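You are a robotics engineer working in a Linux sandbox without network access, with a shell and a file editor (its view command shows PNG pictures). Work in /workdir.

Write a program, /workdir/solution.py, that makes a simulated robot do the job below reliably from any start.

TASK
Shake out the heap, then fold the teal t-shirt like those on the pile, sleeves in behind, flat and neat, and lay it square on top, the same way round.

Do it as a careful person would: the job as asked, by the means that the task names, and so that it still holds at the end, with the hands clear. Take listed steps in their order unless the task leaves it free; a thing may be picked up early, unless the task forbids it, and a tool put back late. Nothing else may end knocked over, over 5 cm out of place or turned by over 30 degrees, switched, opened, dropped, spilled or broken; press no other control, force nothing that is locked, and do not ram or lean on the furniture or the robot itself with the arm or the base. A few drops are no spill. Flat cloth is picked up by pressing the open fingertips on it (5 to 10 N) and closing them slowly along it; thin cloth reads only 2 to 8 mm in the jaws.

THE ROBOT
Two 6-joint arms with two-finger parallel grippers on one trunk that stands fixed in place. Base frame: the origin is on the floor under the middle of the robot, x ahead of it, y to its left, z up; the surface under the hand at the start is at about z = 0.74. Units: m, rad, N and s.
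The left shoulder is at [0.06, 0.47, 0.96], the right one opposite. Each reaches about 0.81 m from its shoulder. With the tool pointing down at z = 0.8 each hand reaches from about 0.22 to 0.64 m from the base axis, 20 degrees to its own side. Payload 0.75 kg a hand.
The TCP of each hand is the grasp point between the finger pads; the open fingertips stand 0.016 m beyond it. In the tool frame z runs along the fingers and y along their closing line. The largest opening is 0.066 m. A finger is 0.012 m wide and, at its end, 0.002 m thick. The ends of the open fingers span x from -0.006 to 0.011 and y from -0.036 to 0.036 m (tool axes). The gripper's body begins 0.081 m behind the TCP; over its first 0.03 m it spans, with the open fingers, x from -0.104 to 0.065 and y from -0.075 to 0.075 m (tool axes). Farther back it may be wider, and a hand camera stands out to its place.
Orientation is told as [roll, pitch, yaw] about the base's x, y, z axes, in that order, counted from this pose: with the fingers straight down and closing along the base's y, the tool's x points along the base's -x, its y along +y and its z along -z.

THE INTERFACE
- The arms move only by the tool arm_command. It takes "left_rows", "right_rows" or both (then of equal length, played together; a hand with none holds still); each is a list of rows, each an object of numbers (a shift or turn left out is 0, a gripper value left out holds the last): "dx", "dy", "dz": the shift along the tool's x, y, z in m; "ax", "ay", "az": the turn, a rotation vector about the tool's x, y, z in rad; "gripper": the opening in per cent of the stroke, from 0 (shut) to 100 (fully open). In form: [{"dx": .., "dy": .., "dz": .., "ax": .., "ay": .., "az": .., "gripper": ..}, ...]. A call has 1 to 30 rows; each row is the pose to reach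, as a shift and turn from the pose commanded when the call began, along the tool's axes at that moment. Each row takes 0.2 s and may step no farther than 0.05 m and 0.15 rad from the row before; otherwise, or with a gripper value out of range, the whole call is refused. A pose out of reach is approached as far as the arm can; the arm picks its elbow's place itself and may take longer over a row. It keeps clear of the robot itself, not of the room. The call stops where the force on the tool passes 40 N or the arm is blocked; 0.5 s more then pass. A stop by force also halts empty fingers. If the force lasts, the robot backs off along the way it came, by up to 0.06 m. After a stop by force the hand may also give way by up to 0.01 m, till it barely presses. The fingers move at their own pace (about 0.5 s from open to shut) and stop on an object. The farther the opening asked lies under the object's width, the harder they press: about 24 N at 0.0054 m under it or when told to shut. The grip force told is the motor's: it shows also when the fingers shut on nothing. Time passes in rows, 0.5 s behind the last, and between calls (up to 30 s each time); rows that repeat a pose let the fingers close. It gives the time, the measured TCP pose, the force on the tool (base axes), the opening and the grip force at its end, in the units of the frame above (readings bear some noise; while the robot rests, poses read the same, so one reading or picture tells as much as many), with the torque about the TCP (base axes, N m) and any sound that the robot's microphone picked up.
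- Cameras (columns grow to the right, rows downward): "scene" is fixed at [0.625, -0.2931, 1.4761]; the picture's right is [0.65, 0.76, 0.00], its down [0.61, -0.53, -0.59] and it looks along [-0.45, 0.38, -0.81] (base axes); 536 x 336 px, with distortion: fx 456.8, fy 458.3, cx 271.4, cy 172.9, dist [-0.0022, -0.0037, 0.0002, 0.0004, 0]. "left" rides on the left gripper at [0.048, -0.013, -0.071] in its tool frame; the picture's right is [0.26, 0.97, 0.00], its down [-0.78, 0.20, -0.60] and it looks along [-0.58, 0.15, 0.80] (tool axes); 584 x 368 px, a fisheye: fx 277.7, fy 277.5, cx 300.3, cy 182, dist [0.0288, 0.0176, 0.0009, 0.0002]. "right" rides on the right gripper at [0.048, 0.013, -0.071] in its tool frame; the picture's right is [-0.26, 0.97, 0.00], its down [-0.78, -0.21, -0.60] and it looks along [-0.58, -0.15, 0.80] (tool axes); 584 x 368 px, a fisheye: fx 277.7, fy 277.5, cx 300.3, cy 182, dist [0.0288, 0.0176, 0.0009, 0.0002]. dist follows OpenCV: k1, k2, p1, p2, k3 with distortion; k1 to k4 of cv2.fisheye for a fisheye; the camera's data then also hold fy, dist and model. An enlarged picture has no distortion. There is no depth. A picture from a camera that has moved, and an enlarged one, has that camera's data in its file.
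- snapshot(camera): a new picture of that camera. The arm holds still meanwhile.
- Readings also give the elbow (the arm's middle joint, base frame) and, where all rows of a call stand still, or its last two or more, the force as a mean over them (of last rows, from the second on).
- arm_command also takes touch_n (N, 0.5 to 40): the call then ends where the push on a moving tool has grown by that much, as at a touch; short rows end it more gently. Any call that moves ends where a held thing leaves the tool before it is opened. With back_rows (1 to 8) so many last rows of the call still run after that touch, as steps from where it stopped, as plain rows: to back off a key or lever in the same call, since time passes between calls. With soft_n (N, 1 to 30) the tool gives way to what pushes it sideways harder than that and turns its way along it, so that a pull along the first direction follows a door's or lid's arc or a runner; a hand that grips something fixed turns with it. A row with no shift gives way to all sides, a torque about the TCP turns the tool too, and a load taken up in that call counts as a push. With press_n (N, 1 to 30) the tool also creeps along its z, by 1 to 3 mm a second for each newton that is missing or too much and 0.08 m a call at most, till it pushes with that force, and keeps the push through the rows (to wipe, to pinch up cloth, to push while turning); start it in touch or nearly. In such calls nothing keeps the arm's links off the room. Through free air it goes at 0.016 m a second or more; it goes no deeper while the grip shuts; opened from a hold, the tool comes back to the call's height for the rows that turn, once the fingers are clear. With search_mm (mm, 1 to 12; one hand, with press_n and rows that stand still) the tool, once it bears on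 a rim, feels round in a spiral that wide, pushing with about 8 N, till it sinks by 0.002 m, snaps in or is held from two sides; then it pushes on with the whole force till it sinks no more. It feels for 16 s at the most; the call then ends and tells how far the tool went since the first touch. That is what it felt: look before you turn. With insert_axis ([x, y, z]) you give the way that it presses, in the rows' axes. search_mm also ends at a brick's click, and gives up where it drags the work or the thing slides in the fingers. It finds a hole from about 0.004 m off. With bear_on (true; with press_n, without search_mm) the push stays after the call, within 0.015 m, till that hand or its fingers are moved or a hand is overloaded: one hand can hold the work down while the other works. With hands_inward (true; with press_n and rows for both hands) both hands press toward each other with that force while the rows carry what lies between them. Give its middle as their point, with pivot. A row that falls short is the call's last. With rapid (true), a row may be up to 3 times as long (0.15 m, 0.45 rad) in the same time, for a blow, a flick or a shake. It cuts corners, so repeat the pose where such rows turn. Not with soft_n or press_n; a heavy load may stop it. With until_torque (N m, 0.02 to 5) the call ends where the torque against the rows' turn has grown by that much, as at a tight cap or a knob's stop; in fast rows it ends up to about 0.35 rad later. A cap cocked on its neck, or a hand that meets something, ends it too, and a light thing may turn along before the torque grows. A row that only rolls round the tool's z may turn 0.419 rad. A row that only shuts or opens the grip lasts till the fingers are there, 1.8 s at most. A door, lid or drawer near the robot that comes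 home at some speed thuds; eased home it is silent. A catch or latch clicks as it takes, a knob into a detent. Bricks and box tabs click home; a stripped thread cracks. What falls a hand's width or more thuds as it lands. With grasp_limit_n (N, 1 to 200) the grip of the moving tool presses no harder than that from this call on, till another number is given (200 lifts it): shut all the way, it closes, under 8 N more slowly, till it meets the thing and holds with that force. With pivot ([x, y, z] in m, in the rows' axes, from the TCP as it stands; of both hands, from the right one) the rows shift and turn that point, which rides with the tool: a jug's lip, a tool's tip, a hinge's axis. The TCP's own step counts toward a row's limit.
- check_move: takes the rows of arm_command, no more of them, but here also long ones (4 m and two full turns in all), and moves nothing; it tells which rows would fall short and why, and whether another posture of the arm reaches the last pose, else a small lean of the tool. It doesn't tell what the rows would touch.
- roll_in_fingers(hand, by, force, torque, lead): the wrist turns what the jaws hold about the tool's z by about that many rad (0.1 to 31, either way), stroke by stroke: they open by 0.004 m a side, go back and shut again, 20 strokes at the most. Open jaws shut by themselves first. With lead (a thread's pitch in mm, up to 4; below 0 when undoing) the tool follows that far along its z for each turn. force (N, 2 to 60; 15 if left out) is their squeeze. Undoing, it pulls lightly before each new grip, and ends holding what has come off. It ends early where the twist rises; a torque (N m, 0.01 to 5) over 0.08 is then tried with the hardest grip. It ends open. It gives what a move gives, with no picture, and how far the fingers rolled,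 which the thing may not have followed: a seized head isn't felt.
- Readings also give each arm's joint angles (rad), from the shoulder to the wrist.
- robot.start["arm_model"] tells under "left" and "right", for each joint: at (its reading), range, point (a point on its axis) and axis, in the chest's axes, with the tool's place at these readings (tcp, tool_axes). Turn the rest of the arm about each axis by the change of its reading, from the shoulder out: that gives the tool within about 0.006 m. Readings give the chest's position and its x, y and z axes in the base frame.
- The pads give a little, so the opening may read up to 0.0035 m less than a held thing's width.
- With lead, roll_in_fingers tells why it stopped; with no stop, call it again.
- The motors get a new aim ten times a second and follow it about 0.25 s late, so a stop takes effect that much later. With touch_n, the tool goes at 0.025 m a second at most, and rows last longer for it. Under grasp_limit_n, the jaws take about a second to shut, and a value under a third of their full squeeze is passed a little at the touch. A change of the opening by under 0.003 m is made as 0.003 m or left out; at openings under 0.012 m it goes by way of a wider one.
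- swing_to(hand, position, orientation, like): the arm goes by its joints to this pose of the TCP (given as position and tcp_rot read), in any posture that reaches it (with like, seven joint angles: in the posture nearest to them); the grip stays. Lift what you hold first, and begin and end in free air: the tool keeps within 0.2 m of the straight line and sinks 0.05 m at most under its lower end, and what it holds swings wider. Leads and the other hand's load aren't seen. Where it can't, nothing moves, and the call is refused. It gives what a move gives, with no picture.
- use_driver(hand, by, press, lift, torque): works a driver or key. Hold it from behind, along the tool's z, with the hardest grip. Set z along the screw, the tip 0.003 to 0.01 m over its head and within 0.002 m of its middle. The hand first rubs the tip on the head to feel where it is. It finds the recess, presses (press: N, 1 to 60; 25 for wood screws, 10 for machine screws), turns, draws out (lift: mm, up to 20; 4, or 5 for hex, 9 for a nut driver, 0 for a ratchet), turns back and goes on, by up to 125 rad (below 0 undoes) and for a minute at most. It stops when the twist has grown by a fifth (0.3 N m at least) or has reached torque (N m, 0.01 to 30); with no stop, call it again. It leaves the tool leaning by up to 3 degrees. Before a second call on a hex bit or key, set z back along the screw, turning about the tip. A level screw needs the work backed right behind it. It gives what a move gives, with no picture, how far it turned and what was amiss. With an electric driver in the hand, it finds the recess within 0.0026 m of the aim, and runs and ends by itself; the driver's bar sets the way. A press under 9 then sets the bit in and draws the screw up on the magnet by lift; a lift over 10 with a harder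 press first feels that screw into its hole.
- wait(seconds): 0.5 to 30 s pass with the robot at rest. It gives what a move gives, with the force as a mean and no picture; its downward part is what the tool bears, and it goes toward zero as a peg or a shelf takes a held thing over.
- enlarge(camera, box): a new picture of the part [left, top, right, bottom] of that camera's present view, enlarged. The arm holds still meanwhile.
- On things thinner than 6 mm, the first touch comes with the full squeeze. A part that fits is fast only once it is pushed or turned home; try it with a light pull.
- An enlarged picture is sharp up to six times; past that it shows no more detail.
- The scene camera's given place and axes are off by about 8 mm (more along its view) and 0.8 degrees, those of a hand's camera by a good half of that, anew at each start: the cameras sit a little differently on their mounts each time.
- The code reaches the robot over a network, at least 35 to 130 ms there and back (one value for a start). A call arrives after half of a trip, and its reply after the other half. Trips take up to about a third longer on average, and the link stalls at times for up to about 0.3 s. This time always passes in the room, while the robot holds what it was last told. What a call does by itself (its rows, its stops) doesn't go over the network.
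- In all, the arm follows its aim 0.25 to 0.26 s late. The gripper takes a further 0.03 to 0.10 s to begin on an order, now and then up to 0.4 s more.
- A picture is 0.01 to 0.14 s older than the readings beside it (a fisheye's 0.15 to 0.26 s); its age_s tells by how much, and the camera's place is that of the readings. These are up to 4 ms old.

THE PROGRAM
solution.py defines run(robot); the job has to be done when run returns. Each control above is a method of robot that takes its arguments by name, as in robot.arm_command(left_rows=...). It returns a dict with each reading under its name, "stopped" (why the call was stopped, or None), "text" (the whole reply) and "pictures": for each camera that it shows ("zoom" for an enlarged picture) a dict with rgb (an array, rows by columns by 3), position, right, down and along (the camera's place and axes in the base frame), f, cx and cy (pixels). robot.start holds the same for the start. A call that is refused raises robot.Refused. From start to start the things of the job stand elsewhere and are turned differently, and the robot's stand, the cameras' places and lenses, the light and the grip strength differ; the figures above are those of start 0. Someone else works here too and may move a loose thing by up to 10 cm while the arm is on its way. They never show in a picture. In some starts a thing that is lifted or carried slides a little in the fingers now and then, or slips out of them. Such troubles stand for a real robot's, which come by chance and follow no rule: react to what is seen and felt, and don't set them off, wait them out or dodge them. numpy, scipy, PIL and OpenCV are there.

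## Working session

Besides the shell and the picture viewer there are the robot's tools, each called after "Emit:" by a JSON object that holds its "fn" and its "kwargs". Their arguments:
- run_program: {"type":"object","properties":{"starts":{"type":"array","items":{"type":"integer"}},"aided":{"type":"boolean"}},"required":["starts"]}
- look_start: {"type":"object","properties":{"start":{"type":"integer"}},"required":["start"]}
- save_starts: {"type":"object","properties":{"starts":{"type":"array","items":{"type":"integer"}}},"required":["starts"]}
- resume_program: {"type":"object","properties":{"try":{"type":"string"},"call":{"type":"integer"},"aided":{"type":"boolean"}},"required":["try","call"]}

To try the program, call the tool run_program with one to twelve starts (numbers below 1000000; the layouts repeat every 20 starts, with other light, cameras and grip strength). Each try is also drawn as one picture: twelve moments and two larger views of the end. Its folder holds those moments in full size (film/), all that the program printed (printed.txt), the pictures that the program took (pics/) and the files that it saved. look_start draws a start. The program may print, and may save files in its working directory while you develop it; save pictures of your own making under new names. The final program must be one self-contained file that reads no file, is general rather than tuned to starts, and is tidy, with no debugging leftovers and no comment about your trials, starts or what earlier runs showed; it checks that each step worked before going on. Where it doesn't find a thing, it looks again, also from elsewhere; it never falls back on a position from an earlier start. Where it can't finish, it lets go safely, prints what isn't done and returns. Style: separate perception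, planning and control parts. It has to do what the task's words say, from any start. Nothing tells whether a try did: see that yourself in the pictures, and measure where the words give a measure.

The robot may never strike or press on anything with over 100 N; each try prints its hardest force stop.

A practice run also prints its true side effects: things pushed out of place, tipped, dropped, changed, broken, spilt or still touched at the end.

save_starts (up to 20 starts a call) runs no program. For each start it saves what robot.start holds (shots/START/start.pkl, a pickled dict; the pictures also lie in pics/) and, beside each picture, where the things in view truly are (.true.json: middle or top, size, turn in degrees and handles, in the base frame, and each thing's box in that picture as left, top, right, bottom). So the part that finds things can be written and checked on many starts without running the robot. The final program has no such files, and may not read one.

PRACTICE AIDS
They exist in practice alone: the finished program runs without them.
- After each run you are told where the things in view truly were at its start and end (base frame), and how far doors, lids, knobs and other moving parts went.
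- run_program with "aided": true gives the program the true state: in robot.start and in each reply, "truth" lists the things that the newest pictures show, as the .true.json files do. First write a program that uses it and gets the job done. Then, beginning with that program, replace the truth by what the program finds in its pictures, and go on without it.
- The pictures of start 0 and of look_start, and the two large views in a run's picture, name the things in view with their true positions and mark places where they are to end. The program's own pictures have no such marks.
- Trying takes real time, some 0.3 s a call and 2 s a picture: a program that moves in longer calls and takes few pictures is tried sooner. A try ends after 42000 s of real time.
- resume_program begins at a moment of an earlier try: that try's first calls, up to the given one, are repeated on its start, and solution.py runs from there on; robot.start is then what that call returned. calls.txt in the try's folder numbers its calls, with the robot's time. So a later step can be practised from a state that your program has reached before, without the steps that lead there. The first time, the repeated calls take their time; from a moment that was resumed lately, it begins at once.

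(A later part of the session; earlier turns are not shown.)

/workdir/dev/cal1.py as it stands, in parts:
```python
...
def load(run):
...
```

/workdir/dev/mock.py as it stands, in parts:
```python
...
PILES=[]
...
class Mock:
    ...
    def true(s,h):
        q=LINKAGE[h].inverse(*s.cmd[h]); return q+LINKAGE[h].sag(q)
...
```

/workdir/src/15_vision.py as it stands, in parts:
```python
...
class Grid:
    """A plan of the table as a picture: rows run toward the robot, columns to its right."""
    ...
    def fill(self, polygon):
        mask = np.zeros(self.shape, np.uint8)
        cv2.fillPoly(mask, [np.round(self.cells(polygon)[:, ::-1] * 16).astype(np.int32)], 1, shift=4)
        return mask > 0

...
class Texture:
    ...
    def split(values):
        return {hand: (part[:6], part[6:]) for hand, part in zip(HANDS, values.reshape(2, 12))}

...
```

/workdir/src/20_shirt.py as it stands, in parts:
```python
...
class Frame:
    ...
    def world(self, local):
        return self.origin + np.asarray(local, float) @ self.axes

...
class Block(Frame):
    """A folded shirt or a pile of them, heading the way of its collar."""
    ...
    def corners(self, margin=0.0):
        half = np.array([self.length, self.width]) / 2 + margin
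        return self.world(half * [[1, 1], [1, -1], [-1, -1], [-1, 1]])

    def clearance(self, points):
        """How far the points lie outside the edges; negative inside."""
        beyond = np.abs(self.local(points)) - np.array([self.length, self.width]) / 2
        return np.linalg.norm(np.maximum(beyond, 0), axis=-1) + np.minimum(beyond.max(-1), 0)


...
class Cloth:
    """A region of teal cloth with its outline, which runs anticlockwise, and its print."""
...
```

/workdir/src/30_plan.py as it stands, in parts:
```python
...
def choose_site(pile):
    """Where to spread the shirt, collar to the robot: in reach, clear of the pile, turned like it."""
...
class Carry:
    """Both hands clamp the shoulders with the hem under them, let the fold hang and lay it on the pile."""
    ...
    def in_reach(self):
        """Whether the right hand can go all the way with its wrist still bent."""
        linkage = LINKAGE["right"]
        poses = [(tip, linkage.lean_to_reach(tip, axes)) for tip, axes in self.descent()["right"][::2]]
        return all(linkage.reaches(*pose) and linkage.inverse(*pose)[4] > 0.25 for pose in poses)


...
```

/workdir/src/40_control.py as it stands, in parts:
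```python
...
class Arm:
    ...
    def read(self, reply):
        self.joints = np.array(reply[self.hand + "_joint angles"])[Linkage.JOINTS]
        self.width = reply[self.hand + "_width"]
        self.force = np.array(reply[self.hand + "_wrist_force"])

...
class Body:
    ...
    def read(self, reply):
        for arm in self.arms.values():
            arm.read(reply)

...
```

```bash
cd /workdir && cat src/15_vision.py; cat dev/b.sh dev/hook.py dev/harness.py dev/e43.py dev/p43.py dev/dry.py dev/xs.py dev/ld.py
```

```text
# ======================================================================================
# Perception: cameras and their calibration
# ======================================================================================

class Grid:
    """A plan of the table as a picture: rows run toward the robot, columns to its right."""

    def __init__(self, x_range, y_range, step):
        self.corner, self.step = np.array([x_range[1], y_range[1]]), step
        rows, columns = (np.arange(round((b - a) / step)) for a, b in (x_range, y_range))
        self.xy = (self.corner - step * np.stack(np.meshgrid(rows, columns, indexing="ij"), -1))
        self.shape = self.xy.shape[:2]

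    def cells(self, xy):
        return (self.corner - np.asarray(xy)) / self.step

    def points(self, cells):
        return self.corner - np.asarray(cells) * self.step

    def sample(self, values, xy, order=1):
        cells = np.moveaxis(self.cells(xy), -1, 0)
        return ndimage.map_coordinates(values, cells, order=order, mode="nearest")

    def fill(self, polygon):
        mask = np.zeros(self.shape, np.uint8)
        cv2.fillPoly(mask, [np.round(self.cells(polygon)[:, ::-1] * 16).astype(np.int32)], 1, shift=4)
        return mask > 0

    def outline(self, mask):
        contours = cv2.findContours(mask.astype(np.uint8), cv2.RETR_EXTERNAL, cv2.CHAIN_APPROX_NONE)[0]
        return self.points(max(contours, key=cv2.contourArea)[:, 0, ::-1])

    def disc(self, radius):
        size = 2 * max(1, round(radius / self.step)) + 1
        return cv2.getStructuringElement(cv2.MORPH_ELLIPSE, (size, size))

    def morph(self, mask, operation, radius):
        return cv2.morphologyEx(mask.astype(np.uint8), operation, self.disc(radius)) > 0

    def area(self, mask):
        return float(np.sum(mask)) * self.step ** 2


class View:
    """A picture of a hand camera with the place it was taken from."""

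    def __init__(self, hand, joints, picture):
        self.hand, self.joints, self.rgb = hand, joints, np.array(picture["rgb"], np.uint8)
        self.focal = np.array([picture["f"], picture.get("fy", picture["f"])])
        self.centre = np.array([picture["cx"], picture["cy"]])
        self.fisheye = picture.get("model") == "fisheye"
        self.distortion = np.array(picture["dist"][:4]) if self.fisheye else None
        u, _, v = np.linalg.svd(np.stack([picture[k] for k in ("right", "down", "along")], 1))
        self.position, self.axes = np.array(picture["position"]), u @ v
        tip, tool = LINKAGE[hand].forward(joints)
        self.in_tool = tool.T @ (self.position - tip), tool.T @ self.axes
        self.clear = np.ones(self.rgb.shape[:2], np.uint8)  # 0 where the fingers hide the room

    def place(self, offsets, mount):
        tip, tool = LINKAGE[self.hand].forward(self.joints + offsets)
        self.position = tip + tool @ (self.in_tool[0] + mount[3:])
        self.axes = tool @ rot_about(mount[:3]) @ self.in_tool[1]

    def spread(self, angle):
        return 1 + angle ** 2 * np.polyval(self.distortion[::-1], angle ** 2)

    def project(self, points):
        local = ((points - self.position) @ self.axes).astype(np.float32)
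        off_axis = np.hypot(local[..., 0], local[..., 1]) + 1e-9
        angle = np.minimum(np.arctan2(off_axis, local[..., 2]), 1.45)
        radius = angle * self.spread(angle) if self.fisheye else np.tan(angle)
        return (local[..., :2] * (radius / off_axis)[..., None] * self.focal + self.centre).astype(np.float32)

    def rays(self, pixels):
        """Directions of the pixels in the camera's own axes."""
        flat = (np.asarray(pixels, float) - self.centre) / self.focal
        radius = np.linalg.norm(flat, axis=-1) + 1e-12
        angle = np.arctan(radius)
        for _ in range(8 if self.fisheye else 0):
            angle = radius / self.spread(angle)
        return np.concatenate([flat * (np.sin(angle) / radius)[..., None], np.cos(angle)[..., None]], -1)

    def box_around(self, points):
        """The part of the picture that shows the points: left, top, right, bottom."""
        pixels, size = self.project(points), self.rgb.shape[1::-1]
        return [int(v) for corner in (pixels.min(0), pixels.max(0)) for v in np.clip(corner, 0, size)]

    def share_clear(self, other):
        """Takes over what the fingers hide from another picture taken at the same place."""
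        pixels = np.dstack(np.meshgrid(*map(np.arange, self.rgb.shape[1::-1])))
        there = other.project(self.position + self.rays(pixels) @ self.axes.T)
        self.clear = cv2.remap(other.clear, there, None, cv2.INTER_NEAREST)
        self.clear[[0, 1, -2, -1]] = self.clear[:, [0, 1, -2, -1]] = 0

    def plan(self, grid, height):
        """The picture laid on a level above the table: its colours and detail (pixels a metre)."""
        points = np.dstack([grid.xy, np.full(grid.shape, TABLE_Z + height)])
        pixels = self.project(points)
        seen = cv2.remap(self.clear, pixels, None, cv2.INTER_NEAREST)
        sight = points - self.position
        detail = seen * self.focal[0] * -sight[..., 2] / np.sum(sight ** 2, -1)
        return cv2.remap(self.rgb, pixels, None, cv2.INTER_CUBIC), detail.astype(np.float32)


def clear_of_fingers(views):
    """The pixels that the open fingers leave free: those that are bright in many of the views."""
    brightness = np.percentile([view.rgb.max(-1) for view in views], 70, axis=0)
    bright = (brightness > 0.5 * np.percentile(brightness, 85)).astype(np.uint8)
    bright = cv2.morphologyEx(bright, cv2.MORPH_OPEN, np.ones((5, 5), np.uint8))
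    labels = ndimage.label(bright)[0]
    largest = labels == np.argmax(np.bincount(labels[labels > 0]))
    return cv2.erode(ndimage.binary_fill_holes(largest).astype(np.uint8), np.ones((7, 7), np.uint8),
                     borderValue=0)


class Texture:
    """The fine markings of the table and of what lies on it, as one view shows them from above."""

    GRID = Grid((0.2, 1.1), (-0.7, 0.7), 0.002)
    HALF = 10  # half the side of a patch, in cells

    def __init__(self, view):
        self.view = view
        colours, detail = view.plan(self.GRID, 0.0)
        seen = (detail > 150).astype(np.float32)
        shades = np.log(colours.astype(np.float32) + 12)
        mean = cv2.GaussianBlur(shades * seen[..., None], (0, 0), 6) / (
            cv2.GaussianBlur(seen, (0, 0), 6)[..., None] + 1e-3)
        self.relief = ((cv2.GaussianBlur(shades, (0, 0), 1.2) - mean) * seen[..., None]).astype(np.float16)
        side = 2 * self.HALF + 1
        self.inside = cv2.erode(seen.astype(np.uint8), np.ones((side, side), np.uint8), borderValue=0)
        grey = self.relief.astype(np.float32).sum(-1)
        strengths = np.sort(cv2.cornerEigenValsAndVecs(grey, 9, 3)[..., :2], -1)
        distinct = (strengths[..., 0] > 0.12 * strengths[..., 1]) & (strengths[..., 0] > 1e-4)
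        marks = cv2.goodFeaturesToTrack(grey, 70, 5e-4, 12, blockSize=9,
                                        mask=self.inside * distinct.astype(np.uint8))
        self.marks = [] if marks is None else marks[:, 0].astype(int)
        wood = is_wood(colours).astype(np.float32)
        self.on_wood = cv2.blur(wood, (side, side)) > 0.7

    def ray(self, cell):
        return self.view.rays(self.view.project(above(self.GRID.points(cell), 0.0)))

    def matches(self, other, reach):
        """For marks found again in the other view: both rays, and whether the mark is on the table."""
        half, found = self.HALF, []
        for x, y in self.marks:
            left, top = max(0, x - reach - half), max(0, y - reach - half)
            window = np.s_[top:y + reach + half + 1, left:x + reach + half + 1]
            inside = other.inside[window][half:-half, half:-half]
            if not inside.any():
                continue
            patch = self.relief[y - half:y + half + 1, x - half:x + half + 1]
            score = inside * cv2.matchTemplate(other.relief[window].astype(np.float32),
                                               patch.astype(np.float32), cv2.TM_CCOEFF_NORMED)
            _, best, _, (i, j) = cv2.minMaxLoc(score)
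            if best < 0.75 or min(i, j) < 1 or inside[j - 1:j + 2, i - 1:i + 2].sum() < 9:
                continue
            fine = [(c - a) / (2 * (2 * b - a - c) + 1e-6)
                    for a, b, c in (score[j - 1:j + 2, i], score[j, i - 1:i + 2])]
            score[max(0, j - 5):j + 6, max(0, i - 5):i + 6] = 0
            if score.max() < best - 0.1:
                cell = [top + half + j + fine[0], left + half + i + fine[1]]
                found.append([*self.ray([y, x]), *other.ray(cell), self.on_wood[y, x]])
        return found


def common_marks(views, reach):
    """Rows of two view numbers, the rays of one mark in both, and whether it is on the table."""
    textures = [Texture(view) for view in views]
    return np.array([[i, j, *match] for j, b in enumerate(textures) for i, a in enumerate(textures[:j])
                     for match in a.matches(b, reach)])


def calibrate(views):
    """Joint offsets and camera mount of each arm that make the views agree, and the share that do."""
    spread = np.tile([0.012, 0.012, 0.012, 0.04, 0.025, 0.04] + [0.005] * 3 + [0.004] * 3, 2)

    def split(values):
        return {hand: (part[:6], part[6:]) for hand, part in zip(HANDS, values.reshape(2, 12))}

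    def disagreement(values):
        errors = split(values)
        for view in views:
            view.place(*errors[view.hand])
        positions = np.array([view.position for view in views])
        axes = np.array([view.axes for view in views])
        spots, slopes, ranges = [], [], []
        for index, rays in ((pairs[:, 0], matches[:, :3]), (pairs[:, 1], matches[:, 3:6])):
            sight = np.einsum("nij,nj->ni", axes[index], rays)
            length = (TABLE_Z - positions[index, 2]) / sight[:, 2]
            spots.append(positions[index, :2] + sight[:, :2] * length[:, None])
            slopes.append(sight[:, :2] / sight[:, 2:])
            ranges.append(-length / sight[:, 2])
        gap = (spots[0] - spots[1]) * (2 * views[0].focal[0] / (ranges[0] + ranges[1]))[:, None]
        parallax = slopes[0] - slopes[1]
        parallax /= np.linalg.norm(parallax, axis=1, keepdims=True) + 1e-9
        return np.array([gap[:, 0] * parallax[:, 1] - gap[:, 1] * parallax[:, 0],
                         np.sum(gap * parallax, 1) * matches[:, 6]])

    values = np.zeros(24)
    for reach, tolerances in ((45, (12, 6, 3, 2)), (14, (2, 1, 0.7))):
        found = common_marks(views, reach)
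        if len(found) < 40:
            return split(values), 0.0
        pairs, matches = found[:, :2].astype(int), found[:, 2:]
        for tolerance in np.repeat(tolerances, 3):
            weights = 1 / np.sqrt(tolerance ** 2 + np.sum(disagreement(values) ** 2, 0))
            values = least_squares(lambda v: np.append(disagreement(v) * weights, v / spread),
                                   values, x_scale=spread, max_nfev=3).x
        agreeing = np.mean(np.hypot(*disagreement(values)) < 2)
    return split(values), float(agreeing)


def is_teal(rgb):
    red, green, blue = np.moveaxis(rgb.astype(np.float32), -1, 0)
    return np.minimum(green, 1.15 * blue) > 1.25 * red + 3


def is_wood(rgb):
    red, green, blue = np.moveaxis(rgb.astype(np.float32), -1, 0)
    return (red > 1.22 * blue) & (green > 0.68 * red) & (red > 0.92 * green) & (red > 50)
#!/bin/bash
cd /workdir; cat src/[0-9]*.py dev/harness.py dev/hook.py $1 > solution.py; python3 -m py_compile solution.py && echo built


# ---- development hooks ----
import resource
JOB=[None]
def _wrap(cls,name,before=None,after=None):
    f=getattr(cls,name)
    def g(self,*a,**k):
        if before: before(self,*a,**k)
        o=f(self,*a,**k)
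        if after: after(self,o,*a,**k)
        return o
    setattr(cls,name,g)
def R(): return JOB[0].body.robot
def r3(x): return np.round(np.array(x,float),3).tolist()
def save_state():
    j=JOB[0]; r=j.body.robot
    pickle.dump({'arms':{h:{k:v for k,v in a.__dict__.items() if k!='linkage'} for h,a in j.body.arms.items()},'clear':j.eyes.clear,'pile':j.eyes.pile and j.eyes.pile.__dict__,
        'job':{k:(v.__dict__ if k=='last' and v else v) for k,v in j.__dict__.items() if k not in('body','eyes','hands')},'keep':{k:v for k,v in KEEP.items() if k!='F'}},open(f'state_{r.n}.pkl','wb'))
KEEP={}
def load_job(robot,run,n):
    d=pickle.load(open(f'/workdir/runs/{run}/state_{n}.pkl','rb')); j=Job.__new__(Job); b=j.body=Body.__new__(Body); b.robot=Rec(robot,n); b.arms={h:Arm(h) for h in HANDS}
    for h in HANDS: b.arms[h].__dict__.update(d['arms'][h])
    j.eyes,j.hands=Eyes(b),Hands(b); j.eyes.clear=d['clear']; j.eyes.pile=Block.__new__(Block); j.eyes.pile.__dict__.update(d['pile']); j.__dict__.update(d['job']); KEEP.update(d['keep']); JOB[0]=j
    if j.__dict__.get('last'): l=Lay.__new__(Lay); l.__dict__.update(j.last); j.last=l
    return j
def _closeup(self,o,views,outline,height,pile=None):
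    r=R(); V,c=o; t=r.shirt() or {}; p=self.pile
    pickle.dump(([v.__dict__ for v in V],list(r.things.values()),dict(wide=[v.__dict__ for v in views],outline=outline,height=height,pile=p.__dict__,on_pile=pile is None)),open(f'views_{r.n:03d}.pkl','wb'))
    r.note('LOOK',r.n,'area',c and round(c.area,4),'pile',r3([*p.origin,np.degrees(p.angle),p.length,p.width,p.height]),'truth',[t.get(k) for k in('lies_open','top_z','neck')],[(x['centre'][:2],x['yaw']) for k,x in r.things.items() if k.startswith('folded')],'rss',resource.getrusage(0).ru_maxrss//1024)
    save_state()
_wrap(Eyes,'close_up',after=_closeup)
_wrap(Eyes,'calibrate',after=lambda s,o:R().note('CAL',o,[r3(a.offsets) for a in s.body.arms.values()]))
_wrap(Shirt,'__init__',after=lambda s,o,*a:JOB[0] and R().note('SHIRT flat',s.lies_flat,'hem',s.shows_hem,'yoke',s.shows_yoke,'up',s.face_up,'smooth',s.is_smooth(),'sleeves',r3([s.sleeve_out(k) for k in SIDES]),'score',round(s.yoke.score,2),r3(list(s.yoke.terms.values())),r3(s.yoke.origin),'met',r3(list(s.flat.met.values())),round(s.flat.seams,2),round(s.flat.hem_width,3),r3([*s.flat.origin,s.flat.angle])))
_wrap(Strip,'__init__',after=lambda s,o,*a:JOB[0] and R().note('STRIP',{k:r3(list(v.values())) for k,v in s.edges.items()},r3(list(s.widths.values())),round(s.length,3)))
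_wrap(Hands,'take',before=lambda s,l,m:R().note('LAY',l.hold,{h:r3(p) for h,p in l.points.items()},r3([l.first_angle,l.angle,l.lead,*l.centre]),r3([g[0] for g in l.grips.values()])))
_wrap(Hands,'lay_out',after=lambda s,o,l:R().note('span',round(l.span,3)))
_wrap(Hands,'take_tip',before=lambda s,p,m:R().note('HANG',r3(p)))
_wrap(Hands,'lead',before=lambda s,L,m:R().note('STROKE',*[(l.hand,r3(l.start),r3(l.end),max(h for _,h in l.waypoints)) for l in L]))
_wrap(Packet,'__init__',after=lambda s,o,*a:JOB[0] and R().note('PACKET',r3([*s.origin,np.degrees(s.angle),s.length,s.width]),'fill',r3(s.fill),'out',r3(s.sticks_out),'print',r3(s.print_offset),'overhang',r3(s.overhang(JOB[0].eyes.pile))))
_wrap(Hands,'halve',before=lambda s,l,m:R().note('HALVE',l.half))
_wrap(Hands,'clamp',before=lambda s,c:R().note('CLAMP',r3([c.toward['right'],c.hang]),[r3(c.held[h]) for h in HANDS],c.in_reach()))
_wrap(Hands,'push',before=lambda s,p:R().note('PUSH',r3(p.start),r3(p.end),r3(p.shift)))
_wrap(Hands,'pinch',after=lambda s,o,g,*a:R().note('pinched',[(r3(s.body.arms[h].tip()),r3(s.body.arms[h].force),s.body.arms[h].width) for h in g]))
_wrap(Hands,'let_go',before=lambda s:R().note('TROUBLE',traceback.format_exc().strip().split('\n')[-1]))
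_wrap(Job,'__init__',after=lambda s,o,r:JOB.__setitem__(0,s))
_wrap(Hands,'clamp',after=lambda s,o,c:R().note('clamped',o,[a.width for a in s.body.arms.values()]))
_wrap(Job,'fold_sides',before=lambda s,sh:KEEP.update(flat=(sh.flat.origin,sh.flat.angle)))
class OutOfTime(Exception): pass
LIMIT=[55*60]
def _limit(s,*a):
    if time.time()-R().t0>LIMIT[0]: raise OutOfTime()
_wrap(Job,'open_further',before=_limit)
def vary(n): pass
_run=run
def run(robot):
    r=Rec(robot); vary(int(os.getcwd().split('start')[-1].split('_')[0]))
    try: _run(r)
    except OutOfTime: r.note('OUT OF TIME')
    except Exception: r.note('CRASH',traceback.format_exc()); raise
    r.note('END',r.clock,list(r.things.values()))


# ---- development harness ----
import os, pickle, time, json, traceback
np.set_printoptions(precision=3, suppress=True, linewidth=200)
class Rec:
    def __init__(s, robot, n0=0):
        s._r=robot; s.start=robot.start; s.Refused=robot.Refused; s.n=n0; s.f=open('log.txt','w'); s.clock=0; s.t0=time.time(); s.truth=robot.start.get('truth'); s.pf=open('log.pkl','wb'); s.things={}
    def __getattr__(s,name):
        def f(**k):
            t=time.time(); o=getattr(s._r,name)(**k); s.n+=1; s.clock=o.get('clock',s.clock)
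            if o.get('truth'):
                s.truth=o['truth']; s.things.update({x['name']+(str(x['centre'][2]>0.76) if x['name'].startswith('folded') else ''):x for x in s.truth if 'shirt' in x['name']})
            hs=[h for h in HANDS if h+'_rows' in k]
            line=f"{s.n} {name} t={s.clock} real={time.time()-t:.0f} "+' '.join(f"{a}={v}" for a,v in k.items() if 'rows' not in a)+(f" STOP={o['stopped']}" if o.get('stopped') else '')
            for h in hs: line+=f" | {h[0]} n={len(k[h+'_rows'])} {o[h+'_position']} F={o[h+'_wrist_force']} w={o[h+'_width']}"
            extra=[l for l in o['text'].split('\n') if not l.startswith(('clock','left_','right_','chest','left joints','right joints','taken'))]
            s.f.write(line+' '+' ; '.join(extra)+'\n'); s.f.flush()
            pickle.dump((s.n,name,k,{a:v for a,v in o.items() if a not in('pictures','text')}),s.pf); s.pf.flush()
            return o
        return f
    def note(s,*a): s.f.write('  # '+' '.join(str(x) for x in a)+'\n'); s.f.flush()
    def shirt(s):
        return s.things.get('teal t-shirt')
def checkpoint(obj,body):
    r=body.robot; body.robot=None
    pickle.dump({'arms':{h:{k:v for k,v in a.__dict__.items() if k!='linkage'} for h,a in body.arms.items()},'obj':obj,'tip':True},open(f'state_{r.n}.pkl','wb')); body.robot=r; r.note('checkpoint',r.n)
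def restore(robot,run,n):
    d=pickle.load(open(f'/workdir/runs/{run}/state_{n}.pkl','rb')); body=Body.__new__(Body); body.robot=Rec(robot,n); body.arms={h:Arm(h) for h in HANDS}
    for h in HANDS: body.arms[h].__dict__.update(d['arms'][h])
    if not d.get('tip'):
        for a in body.arms.values(): a.command,a.goal=[(p+TIP*R[:,2],R) for p,R in (a.command,a.goal)]
    return body,d['obj']
DG=Grid((0.14,0.94),(-0.68,0.52),0.002)
def mosaic(views,grid=DG,height=0.004):
    acc=0;w=0
    for v in views:
        c,d=v.plan(grid,height); d=(d/300)**4; acc=acc+c*d[...,None]; w=w+d
    return (acc/np.maximum(w,1e-9)[...,None]).astype(np.uint8)
def draw(rgb,grid=DG,pts=(),lines=(),text=''):
    im=np.ascontiguousarray(rgb[...,::-1])
    for x in np.arange(-1,1.2,0.1):
        r,c=np.round(grid.cells([x,x])).astype(int)
        if 0<=r<im.shape[0]: im[r,::8]=255; cv2.putText(im,'%.1f'%x,(0,r),0,0.35,(0,255,255))
        if 0<=c<im.shape[1]: im[::8,c]=255; cv2.putText(im,'%.1f'%x,(c,10),0,0.35,(0,255,255))
    for L,col in lines: cv2.polylines(im,[np.round(grid.cells(np.array(L)[:,:2])[:,::-1]).astype(np.int32)],True,col,1)
    for p,col in pts: cv2.circle(im,tuple(int(v) for v in grid.cells(np.array(p[:2]))[::-1]),4,col,1 if col!=(0,0,255) else 2)
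    cv2.putText(im,text,(25,im.shape[0]-8),0,0.5,(255,255,255)); return im
def truth_pts(r):
    t=r.shirt()
    return [] if not t else [(p,c) for p,c in zip(t['own_corners']+[t['neck']],[(0,255,0),(0,255,0),(255,0,255),(255,0,255),(0,255,255)])]
def save_views(r,views,tag,**k):
    pickle.dump(([v.__dict__ for v in views],r.truth),open(f'views_{r.n:03d}_{tag}.pkl','wb'))
    cv2.imwrite(f'top_{r.n:03d}_{tag}.jpg',draw(mosaic(views),pts=truth_pts(r)+k.get('pts',[]),lines=k.get('lines',()),text=f'{r.n} {tag}'))
def load_views(path):
    D=pickle.load(open(path,'rb')); return mk_views(D[0]),D[1]
def mk_views(L):
    out=[]
    for d in L: v=View.__new__(View); v.__dict__.update(d); out.append(v)
    return out
def load_look(path):
    L,t,x=pickle.load(open(path,'rb')); V=mk_views(L); p=Block.__new__(Block); p.__dict__.update(x['pile']); lo,hi=x['outline'].min(0)-0.025,x['outline'].max(0)+0.025
    c=find_cloth(V,Grid((lo[0],hi[0]),(lo[1],hi[1]),0.001),x['height'],None if x['on_pile'] else p); x['wide']=mk_views(x['wide'])
    return V,c,p,next((a for a in t if a['name']=='teal t-shirt'),None),x
def enhance(rgb,s=12,k=5):
    g=np.log(rgb[...,1].astype(np.float32)+rgb[...,2]+8); m=is_teal(rgb).astype(np.float32)
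    mean=cv2.GaussianBlur(g*m,(0,0),s)/(cv2.GaussianBlur(m,(0,0),s)+1e-3)
    e=np.clip(128+255*k*(g-mean)*0.5,0,255).astype(np.uint8)
    return np.where(m[...,None]>0,e[...,None],rgb)
import glob
def shot(tag,hands=HANDS):
    r=R()
    o=r.enlarge(camera='scene',box=P.get('box',[60,60,440,336])); cv2.imwrite(f'x_{r.n}_{tag}_s.png',o['pictures']['zoom']['rgb'][...,::-1])
    for h in hands: cv2.imwrite(f'x_{r.n}_{tag}_{h[0]}.png',r.snapshot(camera=h)['pictures'][h]['rgb'][...,::-1])
    t=r.shirt(); F=KEEP['F']
    loc=lambda q:r3([*F.local(q[:2]),q[2]-0.74])
    r.note(tag,t.get('top_z'),'corners',[loc(q) for q in t.get('corners')],'own',[loc(q) for q in t.get('own_corners')],'neck',loc(t.get('neck')),[(x['centre'],x.get('yaw')) for k,x in r.things.items() if k.startswith('folded')])
def run(robot):
    exec(open('/workdir/dev/p43.py').read(),globals())
    j=load_job(robot,*SRC); r=R(); V,cl,p,t,x=load_look(f'/workdir/runs/{SRC[0]}/views_{SRC[1]}.pkl'); r.note('P',P)
    experiment(j,j.body,cl)
    r.note('END',r.clock,[(x['centre'],x.get('yaw')) for x in r.things.values()])
SRC=('036_start22',240)
P=dict(box=[60,100,400,336])
def experiment(j,b,cl):
    pk=Packet(cl,np.array([1,0.])); KEEP['F']=pk; home=j.eyes.pile
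    g=home.world([-0.034,-0.05]); j.hands.push(Push(home,g)); j.eyes.overlook(); pile=j.eyes.pile; shot('a',[])
    R().note('PILE',r3([*home.origin,np.degrees(home.angle)]),r3(g),r3([*pile.origin,np.degrees(pile.angle)]))
    c=Carry(pk,pile,0.088); j.hands.clamp(c); shot('b',[])
    b.move(c.lift(),0.15); b.move(c.across(),0.15,rest=3); KEEP['F']=Frame(pile.world([0.004,0]),pile.angle); shot('c')
    b.move(c.descent(),0.1,rest=1); shot('d',[]); j.hands.unclamp()
    views=j.eyes.overlook(); j.eyes.pile=pile; Packet(j.eyes.close_up(views,pile.corners(0.04),pile.height+0.022)[1],pile.axes[0]); shot('e',[])
    j.hands.push(Push(pile,home.origin)); KEEP['F']=Frame(home.world([0.004,0]),home.angle)
    views=j.eyes.overlook(); j.eyes.pile=home; Packet(j.eyes.close_up(views,home.corners(0.04),pile.height+0.022)[1],pile.axes[0]); shot('z',[])
# dry run of an experiment on the kinematic mock
exec(open('/workdir/dev/mock.py').read().split('def poly_cloth')[0])
KEEP={}; r3=lambda x:np.round(np.array(x,float),3).tolist()
exec(open('/workdir/dev/p43.py').read())
class N:
    def note(s,*a): print(*a)
def shot(t,*a): print('shot',t,round(m.t,1),len(m.bad),m.bad[:3]); m.bad.clear()
m=Mock(); R=lambda:N()
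V,cl,p,t,x=load_look(f'/workdir/runs/{SRC[0]}/views_{SRC[1]}.pkl')
j=Job(m); j.eyes.pile=p; j.eyes.look=lambda *a:(V,cl); j.eyes.overlook=lambda *a:j.body.travel({h:LINKAGE[h].forward(Eyes.OVERLOOK[h]) for h in HANDS}); j.eyes.close_up=lambda *a:(V,cl)
experiment(j,j.body,cl); shot('end')
# usage: xs.py run : sheet of an experiment's pictures
import cv2,glob,sys,numpy as np
d='/workdir/runs/'+sys.argv[1]
def fit(f,w=480,h=330):
    im=cv2.imread(f); k=min(w/im.shape[1],h/im.shape[0]); im=cv2.resize(im,None,fx=k,fy=k,interpolation=cv2.INTER_AREA); im=(255*(im/255.)**0.7).astype(np.uint8)
    t=np.zeros((h,w,3),np.uint8); t[:im.shape[0],:im.shape[1]]=im; cv2.putText(t,f.split('/')[-1][:-4],(5,20),0,0.6,(0,0,255),2); return t
F=sorted(glob.glob(d+'/x_*.png'),key=lambda f:int(f.split('/')[-1].split('_')[1]))
if len(sys.argv)>2: F=[f for f in F if f[-5] in sys.argv[2]]
I=[fit(f) for f in F]+[fit(f) for f in sorted(glob.glob(d+'/pics/*_zoom.png'),key=lambda f:int(f.split('/')[-1].split('_')[0]))][-(2+("_z_" in "".join(F))):][:2]
while len(I)%3: I.append(I[0]*0)
cv2.imwrite('/workdir/m.png',np.vstack([np.hstack(I[i:i+3]) for i in range(0,len(I),3)]))
import sys,glob
src=''.join(open(f).read() for f in sorted(glob.glob('/workdir/src/[0-9]*.py')))+open('/workdir/dev/harness.py').read()
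exec(compile(src,'all','exec'))
```

```bash
cd /workdir && grep -v 'snapshot\|enlarge' runs/046_start22/log.txt | cut -c1-420 | tail -50; sed -n 1,63p dev/mock.py | cut -c1-260
```

```text
  # P {'box': [60, 100, 400, 336]}
  # PACKET [0.561, -0.039, 8.695, 0.235, 0.197] fill 0.983 out 0.017 print 0.001 overhang 0.321
  # PUSH [0.592, 0.35] [0.53, 0.3] [-0.047, -0.038]
241 arm_command t=349.0 real=1 rapid=True | l n=7 [0.5912, 0.3616, 0.8945] F=[0.2, 0.7, 0.6] w=0.0394 
242 arm_command t=350.6 real=1  | l n=5 [0.5944, 0.3608, 0.7833] F=[-1.8, 0.7, 0.5] w=0.0394 
243 arm_command t=353.0 real=3  | l n=9 [0.5378, 0.3082, 0.7858] F=[3.6, -0.5, 2.6] w=0.0394 
244 arm_command t=354.4 real=1  | l n=4 [0.5525, 0.3729, 0.902] F=[0.0, -0.6, -1.2] w=0.0394 
245 arm_command t=356.8 real=1 rapid=True | l n=9 [0.2708, 0.2048, 1.4098] F=[1.7, 0.6, 1.4] w=0.0655 | r n=9 [0.2451, -0.2136, 1.3875] F=[0.0, -0.3, -1.9] w=0.0659 
  # a 0.779 corners [[-0.119, 0.113, 0.016], [-0.105, -0.114, 0.014], [0.097, -0.1, 0.02], [0.108, 0.083, 0.015]] own [[0.025, 0.048, 0.009], [0.026, -0.027, 0.016], [0.003, -0.058, 0.009], [0.024, 0.046, 0.013]] neck [0.115, 0.002, 0.006] [([0.457, 0.221, 0.771], -122.0), ([0.478, 0.254, 0.75], -110.0)]
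  # PILE [0.485, 0.264, -17.023] [0.438, 0.226] [0.485, 0.264, -17.023]
  # CLAMP [1.3, 0.147] [[0.029, 0.069], [0.029, -0.07]] False
249 arm_command t=359.1 real=1 rapid=True | l n=7 [0.5651, 0.0726, 0.8531] F=[-0.5, 0.3, 0.2] w=0.055 | r n=7 [0.602, -0.1537, 0.8503] F=[-1.0, -0.8, 0.1] w=0.055 
250 arm_command t=360.3 real=2  | l n=3 [0.5703, 0.0705, 0.7821] F=[-2.9, 2.9, 6.0] w=0.0546 | r n=3 [0.6063, -0.1525, 0.7774] F=[-8.5, -4.7, 7.0] w=0.055 
251 arm_command t=361.3 real=6  | l n=2 [0.5815, 0.0483, 0.7815] F=[-3.2, 3.2, 1.2] w=0.055 | r n=2 [0.6046, -0.1215, 0.7783] F=[-4.5, -1.6, 0.3] w=0.055 
252 arm_command t=363.2 real=16  | l n=6 [0.5841, 0.0457, 0.7726] F=[-4.0, 2.6, 4.0] w=0.0059 | r n=6 [0.6092, -0.1229, 0.7634] F=[-4.1, -1.9, 2.8] w=0.0035 
  # clamped False [0.0059, 0.0035]
  # b 0.783 corners [[-0.103, 0.114, 0.016], [-0.102, -0.113, 0.017], [0.096, -0.103, 0.019], [0.111, 0.081, 0.011]] own [[0.028, 0.041, 0.005], [0.026, -0.024, 0.017], [0.003, -0.055, 0.008], [0.029, 0.043, 0.009]] neck [0.117, -0.003, 0.006] [([0.455, 0.217, 0.776], -118.0), ([0.479, 0.253, 0.75], -109.0)]
254 arm_command t=365.7 real=26  | l n=9 [0.4881, 0.0412, 0.9669] F=[3.6, -2.9, -1.1] w=0.0059 | r n=9 [0.5133, -0.1391, 0.9642] F=[2.6, 1.4, 0.1] w=0.0031 
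255 arm_command t=369.5 real=38  | l n=16 [0.423, 0.3704, 0.9784] F=[0.1, 0.5, -0.6] w=0.0059 | r n=16 [0.3833, 0.1984, 0.9553] F=[-2.4, -5.2, 0.0] w=0.0031 
  # c 0.981 corners [[-0.157, 0.127, 0.118], [-0.114, -0.1, 0.191], [0.021, -0.018, 0.043], [-0.031, 0.089, 0.203]] own [[-0.097, 0.053, 0.188], [0.014, -0.014, 0.049], [-0.06, -0.068, 0.114], [-0.098, 0.048, 0.193]] neck [-0.035, 0.001, 0.152] [([0.455, 0.222, 0.771], -118.0), ([0.479, 0.257, 0.75], -110.0)]
259 arm_command t=373.5 real=40  | l n=15 [0.5424, 0.3393, 0.8386] F=[-1.7, 0.2, 0.9] w=0.0055 | r n=15 [0.4977, 0.1624, 0.8258] F=[-0.8, -4.4, 2.4] w=0.0031 right hand out of reach, approached as far as the arm can: row 13 (row 13: joint 2 at its end (1 is at the shoulder); short by 0.006 m and 0.052 rad)
exec(open('/workdir/dev/ld.py').read())
PILES=[]
for s in range(20):
    for cam in ('scene','left'):
        P=[x for x in json.load(open(glob.glob(f'/workdir/shots/{s}/pics/*{cam}*.true.json')[0]))['things'] if x['name'].startswith('folded')]
        if P: break
    p=max(P,key=lambda x:x['centre'][2]); a=np.radians(p['yaw']+90); PILES.append(Block(np.array(p['centre'][:2])-0.004*direction(a),a,0.213,0.176,0.036))
class Mock:
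    Refused=RuntimeError
    def __init__(s):
        s.cmd={h:LINKAGE[h].forward(Eyes.OVERLOOK[h]) for h in HANDS}; s.w={h:0.066 for h in HANDS}; s.bad=[]; s.t=0; s.start=s.reply(); s.tag=''
    def true(s,h):
        q=LINKAGE[h].inverse(*s.cmd[h]); return q+LINKAGE[h].sag(q)
    def reply(s):
        o={'stopped':None,'text':''}
        for h in HANDS:
            o[h+'_joint angles']=np.insert(s.true(h),2,0); o[h+'_width']=max(s.w[h],0.005); o[h+'_wrist_force']=[0,0,max(0,(0.742-LINKAGE[h].forward(s.true(h))[0][2])/LINKAGE[h].give(s.cmd[h][0][:2]))]
        return o
    def arm_command(s,**k):
        H=[h for h in HANDS if h+'_rows' in k]; o=dict(s.cmd); n=len(k[H[0]+'_rows']); s.t+=0.2*n+0.6
        for i in range(2 if 'touch_n' in k else n):
            for h in H:
                r=k[h+'_rows'][i]; p,R=o[h]; R2=R@rot_about([r.get(a,0.) for a in('ax','ay','az')]); q0=s.true(h)
                s.cmd[h]=(p-TIP*R[:,2]+R@[r.get(a,0.) for a in('dx','dy','dz')]+TIP*R2[:,2],R2)
                if 'gripper' in r: s.w[h]=r['gripper']*STROKE/100
                q=LINKAGE[h].inverse(*s.cmd[h]); miss=np.linalg.norm(LINKAGE[h].forward(q)[0]-s.cmd[h][0])
                if miss>0.002 or np.any(q<Linkage.LOW-[0.2,0,0.3,0.1,0.1,0.1]) or np.any(q>Linkage.HIGH+0.06): s.bad.append((s.tag,h,'reach',s.cmd[h][0].round(3),q.round(2),round(miss,3)))
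                if np.abs(s.true(h)-q0).max()>(0.9 if k.get('rapid') else 0.5): s.bad.append((s.tag,h,'jump',s.cmd[h][0].round(3),(s.true(h)-q0).round(2)))
            F={h:LINKAGE[h].frames(s.true(h)) for h in HANDS}
            S={h:np.vstack([np.linspace(F[h][0],F[h][1],8),np.linspace(F[h][1],F[h][2]-0.1*F[h][3][:,2],4)]) for h in HANDS}
            d=np.linalg.norm(S['left'][:,None]-S['right'][None],axis=-1).min()
            if d<0.15: s.bad.append((s.tag,'both','near',round(d,3)))
        return s.reply()
def poly_cloth(P,step=0.002):
    g=Grid((P[:,0].min()-0.03,P[:,0].max()+0.03),(P[:,1].min()-0.03,P[:,1].max()+0.03),step); m=g.fill(P); return Cloth(g,m,m)
def sym(P): P=np.array(P); return np.vstack([P,P[::-1]*[1,-1]])
FLAT=sym(list(NECKLINE)+[[-0.046,0.132],[-0.075,0.18],[-0.185,0.195],[-0.185,0.155],[-0.43,0.14]])
STRIP=sym(list(NECKLINE)+[[-0.03,0.09],[-0.22,0.098],[-0.43,0.085]])
class S: pass
def fake_shirt(frame,up,hem=True):
    s=S(); s.cloth=poly_cloth(frame.world(FLAT)); s.face_up=up; s.shows_hem=hem; s.lies_flat=s.shows_yoke=True; s.flat=s.yoke=frame
    frame.hem=[frame.world([-0.414,0.12*k]) for k in SIDES]; frame.shoulders=[frame.world([-0.055,0.118*k]) for k in SIDES]; return s
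def trial(tag,f):
    m=Mock(); m.tag=tag; b=Body(m); H=Hands(b); f(H); b.travel({h:LINKAGE[h].forward(Eyes.OVERLOOK[h]) for h in HANDS})
    seen=set()
    for x in m.bad:
        if x[1:3] not in seen: seen.add(x[1:3]); print('   BAD',sum(y[1:3]==x[1:3] for y in m.bad),*x)
    return m.t
FLAT=sym(list(NECKLINE)+[[-0.046,0.132],*CUFF,[-0.181,0.15],[-0.43,0.14]])
TRAILED=sym(list(NECKLINE)+[[-0.03,0.07],[-0.06,0.08],[-0.09,0.135],[-0.17,0.11],[-0.3,0.145],[-0.43,0.14]])
if __name__=='__main__':
  for i,pile in enumerate(PILES):
    t0=time.time(); site=choose_site(pile); sh=fake_shirt(Frame(site.origin-[0.005,0],site.angle),False); T=0; m=sh.cloth.centre
    for plan in (plan_trail,plan_sleeve,plan_flank):
        for side in SIDES:
            r=plan(sh.cloth,sh.flat,side,pile); T+=trial(plan.__name__,lambda H:H.roll(r,m))
    v=sh.flat.local(r.start)[0]
    T+=trial('pull',lambda H:H.pull([plan_pull(poly_cloth(sh.flat.world(TRAILED)),sh.flat,side,pile) for side in SIDES],m))
    T+=trial('hang',lambda H:(H.take_tip([np.array([0.47,-0.16])],m),H.hang_out()))
    sc=poly_cloth(site.world(STRIP)); st=Strip(sc,site); T+=trial('halve',lambda H:H.halve(Halving(sc,st),m))
    pk=Block(site.world([-0.26,0]),site.angle-np.pi,0.22,0.185); pk.cloth=poly_cloth(pk.corners()); c=Carry(pk,pile); T+=trial('carry',lambda H:(H.clamp(c),H.carry(c)))
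    l=plan_lay(sh,pile,None); T+=trial('hem',lambda H:(H.take(l,m),H.lay_out(l)))
    print(i,pile.origin,round(np.degrees(pile.angle)),'site',site.origin,round(np.degrees(wrap(site.angle-np.pi))),'room',round(pile.clearance(sh.cloth.outline).min(),3),'flank',round(v,3),l.hold,'left',round((1-c.share)*np.linalg.norm(pile.origin-pk.origin),3
```

```bash
cd /workdir && for d in runs/036_start*; do echo $d; grep -h 'STRIP\|PACKET' $d/log.txt | cut -c1-260; done; tail -1 runs/036_start22/log.txt | cut -c1-2500
```

```text
runs/036_start12
  # STRIP {'shoulders': [0.104, -0.097], 'middle': [0.109, -0.095], 'hem': [0.079, -0.091]} [0.201, 0.204, 0.17] 0.422
  # PACKET [0.552, -0.034, 17.985, 0.245, 0.219] fill 0.944 out 0.009 print 0.01 overhang 0.368
  # PACKET [0.451, 0.291, -10.696, 0.216, 0.23] fill 0.903 out 0.016 print 0.003 overhang 0.048
runs/036_start13
  # STRIP {'shoulders': [0.108, -0.098], 'middle': [0.101, -0.096], 'hem': [0.089, -0.089]} [0.206, 0.197, 0.178] 0.415
  # PACKET [0.557, -0.036, 15.932, 0.238, 0.207] fill 0.959 out 0.007 print 0.009 overhang 0.33
  # PACKET [0.43, 0.265, -12.608, 0.217, 0.216] fill 0.908 out 0.015 print 0.003 overhang 0.037
runs/036_start14
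runs/036_start15
  # STRIP {'shoulders': [0.1, -0.096], 'middle': [0.099, -0.096], 'hem': [0.087, -0.109]} [0.196, 0.195, 0.196] 0.416
  # PACKET [0.512, -0.019, 15.717, 0.221, 0.21] fill 0.947 out 0.009 print 0.005 overhang 0.312
  # PACKET [0.472, 0.253, -17.045, 0.199, 0.237] fill 0.852 out 0.017 print 0.012 overhang 0.035
runs/036_start16
  # STRIP {'shoulders': [0.109, -0.093], 'middle': [0.112, -0.094], 'hem': [0.087, -0.087]} [0.202, 0.206, 0.174] 0.424
  # PACKET [0.536, -0.022, 13.805, 0.228, 0.213] fill 0.939 out 0.01 print 0.001 overhang 0.31
  # PACKET [0.43, 0.295, -19.994, 0.213, 0.226] fill 0.877 out 0.012 print 0.005 overhang 0.047
runs/036_start17
runs/036_start18
runs/036_start19
  # STRIP {'shoulders': [0.101, -0.107], 'middle': [0.104, -0.088], 'hem': [0.078, -0.088]} [0.208, 0.192, 0.166] 0.422
  # PACKET [0.527, -0.012, 6.701, 0.231, 0.217] fill 0.949 out 0.007 print 0.007 overhang 0.35
  # PACKET [0.462, 0.296, -3.301, 0.201, 0.246] fill 0.87 out 0.024 print 0.013 overhang 0.05
runs/036_start20
  # STRIP {'shoulders': [0.102, -0.097], 'middle': [0.115, -0.097], 'hem': [0.085, -0.09]} [0.199, 0.211, 0.174] 0.42
  # PACKET [0.562, -0.03, 13.926, 0.234, 0.215] fill 0.94 out 0.012 print 0.004 overhang 0.38
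  # PACKET [0.398, 0.3, 12.059, 0.204, 0.226] fill 0.924 out 0.006 print 0.001 overhang 0.043
runs/036_start21
runs/036_start22
  # STRIP {'shoulders': [0.107, -0.084], 'middle': [0.106, -0.083], 'hem': [0.101, -0.087]} [0.192, 0.189, 0.188] 0.411
  # PACKET [0.561, -0.039, 8.695, 0.235, 0.197] fill 0.983 out 0.017 print 0.001 overhang 0.321
  # PACKET [0.494, 0.261, -18.467, 0.227, 0.219] fill 0.91 out 0.008 print 0.017 overhang 0.027
runs/036_start23
  # STRIP {'shoulders': [0.108, -0.097], 'middle': [0.107, -0.09], 'hem': [0.083, -0.083]} [0.205, 0.197, 0.167] 0.421
  # PACKET [0.522, -0.043, 19.562, 0.234, 0.251] fill 0.921 out 0.005 print 0.026 overhang 0.325
  # PACKET [0.465, 0.201, 10.668, 0.201, 0.232] fill 0.962 out 0.036 print 0.015 overhang 0.081
  # END 362.7 [{'name': 'teal t-shirt', 'centre': [0.481, 0.263, 0.798], 'corners': [[0.362, 0.181, 0.793], [0.539, 0.121, 0.786], [0.605, 0.327, 0.768], [0.442, 0.386, 0.782]], 'top_z': 0.833, 'own_corners': [[0.536, 0.308, 0.792], [0.514, 0.208, 0.791], [0.478, 0.185, 0.796], [0.537, 0.305, 0.802]], 'lies_open': 0.32, 'neck': [0.599, 0.24, 0.779]}, {'name': 'folded teal t-shirt', 'centre': [0.479, 0.263, 0.771], 'size': [0.189, 0.229, 0.021], 'yaw': -107.0, 'tilt': 0, 'foot_top_z': [0.761, 0.782]}, {'name': 'folded teal t-shirt', 'centre': [0.489, 0.264, 0.75], 'size': [0.189, 0.229, 0.021], 'yaw': -109.0, 'tilt': 0, 'foot_top_z': [0.738, 0.762]}]
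```

```bash
cd /workdir && cat > /tmp/need.py <<'EOF'
exec(open('/workdir/dev/mock.py').read().split('class Mock')[0])
def poly_cloth(P,step=0.002):
    g=Grid((P[:,0].min()-0.03,P[:,0].max()+0.03),(P[:,1].min()-0.03,P[:,1].max()+0.03),step); m=g.fill(P); return Cloth(g,m,m)
for i,pile in enumerate(PILES):
    site=choose_site(pile)
    pk=Block(site.world([-0.295,0]),site.angle-np.pi,0.22,0.19); pk.cloth=poly_cloth(pk.corners())
    out=[]
    for way in ([-1,0],[0,-1]):
        for run in np.arange(0,0.25,0.005):
            m=Block(pile.world(run*np.array(way)),pile.angle,pile.length,pile.width,pile.height)
            if Carry(pk,m).in_reach(): break
        out.append((round(run,3),round(m.clearance(pk.cloth.outline).min(),3),round(m.corners()[:,0].min(),3)))
    print(i,pile.origin,round(np.degrees(pile.angle)),'packet',pk.origin,round(np.degrees(pk.angle)),'back',*out[0],' right',*out[1])
import glob,json
for s in range(20):
    T=json.load(open(glob.glob(f'/workdir/shots/{s}/pics/*scene*.true.json')[0]))['things']
    print(s,[(x['name'][:8],x.get('size'),x['centre'],x.get('yaw')) for x in T if 'fold' in x['name'] or 'cloth' in x['name']])
EOF
python3 /tmp/need.py
```

```text
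0 [0.407 0.291] 15 packet [ 0.534 -0.047] 10 back 0.095 0.169 0.19  right 0.1 0.069 0.307
1 [0.45  0.252] 8 packet [ 0.534 -0.05 ] 14 back 0.065 0.127 0.268  right 0.06 0.06 0.341
2 [0.475 0.264] -17 packet [ 0.534 -0.036] 6 back 0.105 0.127 0.247  right 0.03 0.058 0.339
3 [0.47  0.241] 25 packet [ 0.533 -0.049] 15 back 0.085 0.089 0.26  right 0.195 -0.082 0.419
4 [0.428 0.276] 19 packet [ 0.534 -0.046] 13 back 0.09 0.144 0.214  right 0.12 0.024 0.338
5 [0.471 0.277] -4 packet [ 0.534 -0.036] 6 back 0.12 0.137 0.239  right 0.065 0.053 0.354
6 [0.465 0.288] -3 packet [ 0.534 -0.031] 6 back 0.135 0.146 0.219  right 0.075 0.051 0.35
7 [0.418 0.252] -11 packet [ 0.534 -0.047] 10 back 0.0 0.099 0.297  right 0.0 0.099 0.297
8 [0.433 0.272] -14 packet [ 0.534 -0.036] 6 back 0.05 0.119 0.26  right 0.015 0.088 0.305
9 [0.388 0.261] 5 packet [ 0.534 -0.051] 13 back 0.02 0.142 0.254  right 0.015 0.124 0.276
10 [0.45  0.281] 31 packet [ 0.534 -0.036] 13 back 0.12 0.103 0.21  right 0.245 -0.088 0.439
11 [0.412 0.29 ] 13 packet [ 0.534 -0.042] 10 back 0.095 0.164 0.196  right 0.095 0.069 0.31
12 [0.442 0.287] -4 packet [ 0.534 -0.036] 6 back 0.11 0.149 0.22  right 0.055 0.076 0.326
13 [0.425 0.279] -15 packet [ 0.534 -0.031] 6 back 0.055 0.123 0.246  right 0.015 0.089 0.296
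14 [0.407 0.251] 8 packet [ 0.533 -0.054] 15 back 0.03 0.136 0.26  right 0.025 0.108 0.293
15 [0.469 0.253] -16 packet [ 0.534 -0.047] 10 back 0.055 0.111 0.29  right 0.02 0.068 0.337
16 [0.422 0.276] -22 packet [ 0.533 -0.031] 5 back 0.01 0.099 0.281  right 0.005 0.09 0.289
17 [0.473 0.298] -9 packet [ 0.532 -0.023] 2 back 0.215 0.173 0.142  right 0.075 0.046 0.342
18 [0.45  0.282] 25 packet [ 0.534 -0.042] 10 back 0.115 0.123 0.212  right 0.24 -0.085 0.418
19 [0.471 0.303] 0 packet [ 0.532 -0.027] 3 back 0.175 0.156 0.189  right 0.105 0.04 0.364
0 [('folded t', [0.189, 0.229, 0.021], [0.411, 0.292, 0.771], -75.0), ('folded t', [0.189, 0.229, 0.021], [0.421, 0.305, 0.75], -78.0)]
1 [('folded t', [0.189, 0.229, 0.021], [0.454, 0.253, 0.771], -82.0), ('folded t', [0.189, 0.229, 0.021], [0.465, 0.264, 0.75], -84.0)]
2 [('folded t', [0.189, 0.229, 0.021], [0.479, 0.263, 0.771], -107.0), ('folded t', [0.189, 0.229, 0.021], [0.489, 0.265, 0.75], -109.0)]
3 [('folded t', [0.189, 0.229, 0.021], [0.474, 0.243, 0.771], -65.0), ('folded t', [0.189, 0.229, 0.021], [0.482, 0.249, 0.75], -68.0)]
4 [('folded t', [0.189, 0.229, 0.021], [0.432, 0.277, 0.771], -71.0), ('folded t', [0.189, 0.229, 0.021], [0.441, 0.287, 0.75], -74.0)]
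5 [('folded t', [0.189, 0.229, 0.021], [0.475, 0.277, 0.771], -94.0), ('folded t', [0.189, 0.229, 0.021], [0.485, 0.276, 0.75], -97.0)]
6 [('folded t', [0.189, 0.229, 0.021], [0.469, 0.288, 0.771], -93.0), ('folded t', [0.189, 0.229, 0.021], [0.479, 0.288, 0.75], -96.0)]
7 [('folded t', [0.189, 0.229, 0.021], [0.422, 0.251, 0.771], -101.0), ('folded t', [0.189, 0.229, 0.021], [0.431, 0.249, 0.75], -103.0)]
8 [('folded t', [0.189, 0.229, 0.021], [0.437, 0.271, 0.771], -104.0), ('folded t', [0.189, 0.229, 0.021], [0.446, 0.27, 0.75], -106.0)]
9 [('folded t', [0.189, 0.229, 0.021], [0.392, 0.261, 0.771], -85.0), ('folded t', [0.189, 0.229, 0.021], [0.404, 0.268, 0.75], -88.0)]
10 [('folded t', [0.189, 0.229, 0.021], [0.453, 0.283, 0.771], -59.0), ('folded t', [0.189, 0.229, 0.021], [0.459, 0.288, 0.75], -61.0)]
11 [('folded t', [0.189, 0.229, 0.021], [0.416, 0.291, 0.771], -77.0), ('folded t', [0.189, 0.229, 0.021], [0.426, 0.304, 0.75], -80.0)]
12 [('folded t', [0.189, 0.229, 0.021], [0.446, 0.287, 0.771], -94.0), ('folded t', [0.189, 0.229, 0.021], [0.456, 0.286, 0.75], -97.0)]
13 [('folded t', [0.189, 0.229, 0.021], [0.429, 0.278, 0.771], -105.0), ('folded t', [0.189, 0.229, 0.021], [0.438, 0.278, 0.75], -108.0)]
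14 [('folded t', [0.189, 0.229, 0.021], [0.411, 0.252, 0.771], -82.0), ('folded t', [0.189, 0.229, 0.021], [0.422, 0.262, 0.75], -85.0)]
15 [('folded t', [0.189, 0.229, 0.021], [0.473, 0.252, 0.771], -106.0), ('folded t', [0.189, 0.229, 0.021], [0.483, 0.253, 0.75], -108.0)]
16 [('folded t', [0.189, 0.229, 0.021], [0.426, 0.275, 0.771], -112.0), ('folded t', [0.189, 0.229, 0.021], [0.435, 0.279, 0.75], -114.0)]
17 [('folded t', [0.189, 0.229, 0.021], [0.477, 0.297, 0.771], -99.0), ('folded t', [0.189, 0.229, 0.021], [0.486, 0.294, 0.75], -101.0)]
18 [('folded t', [0.189, 0.229, 0.021], [0.454, 0.284, 0.771], -65.0), ('folded t', [0.189, 0.229, 0.021], [0.461, 0.29, 0.75], -68.0)]
19 [('folded t', [0.189, 0.229, 0.021], [0.475, 0.303, 0.771], -90.0), ('folded t', [0.189, 0.229, 0.021], [0.486, 0.306, 0.75], -92.0)]
```

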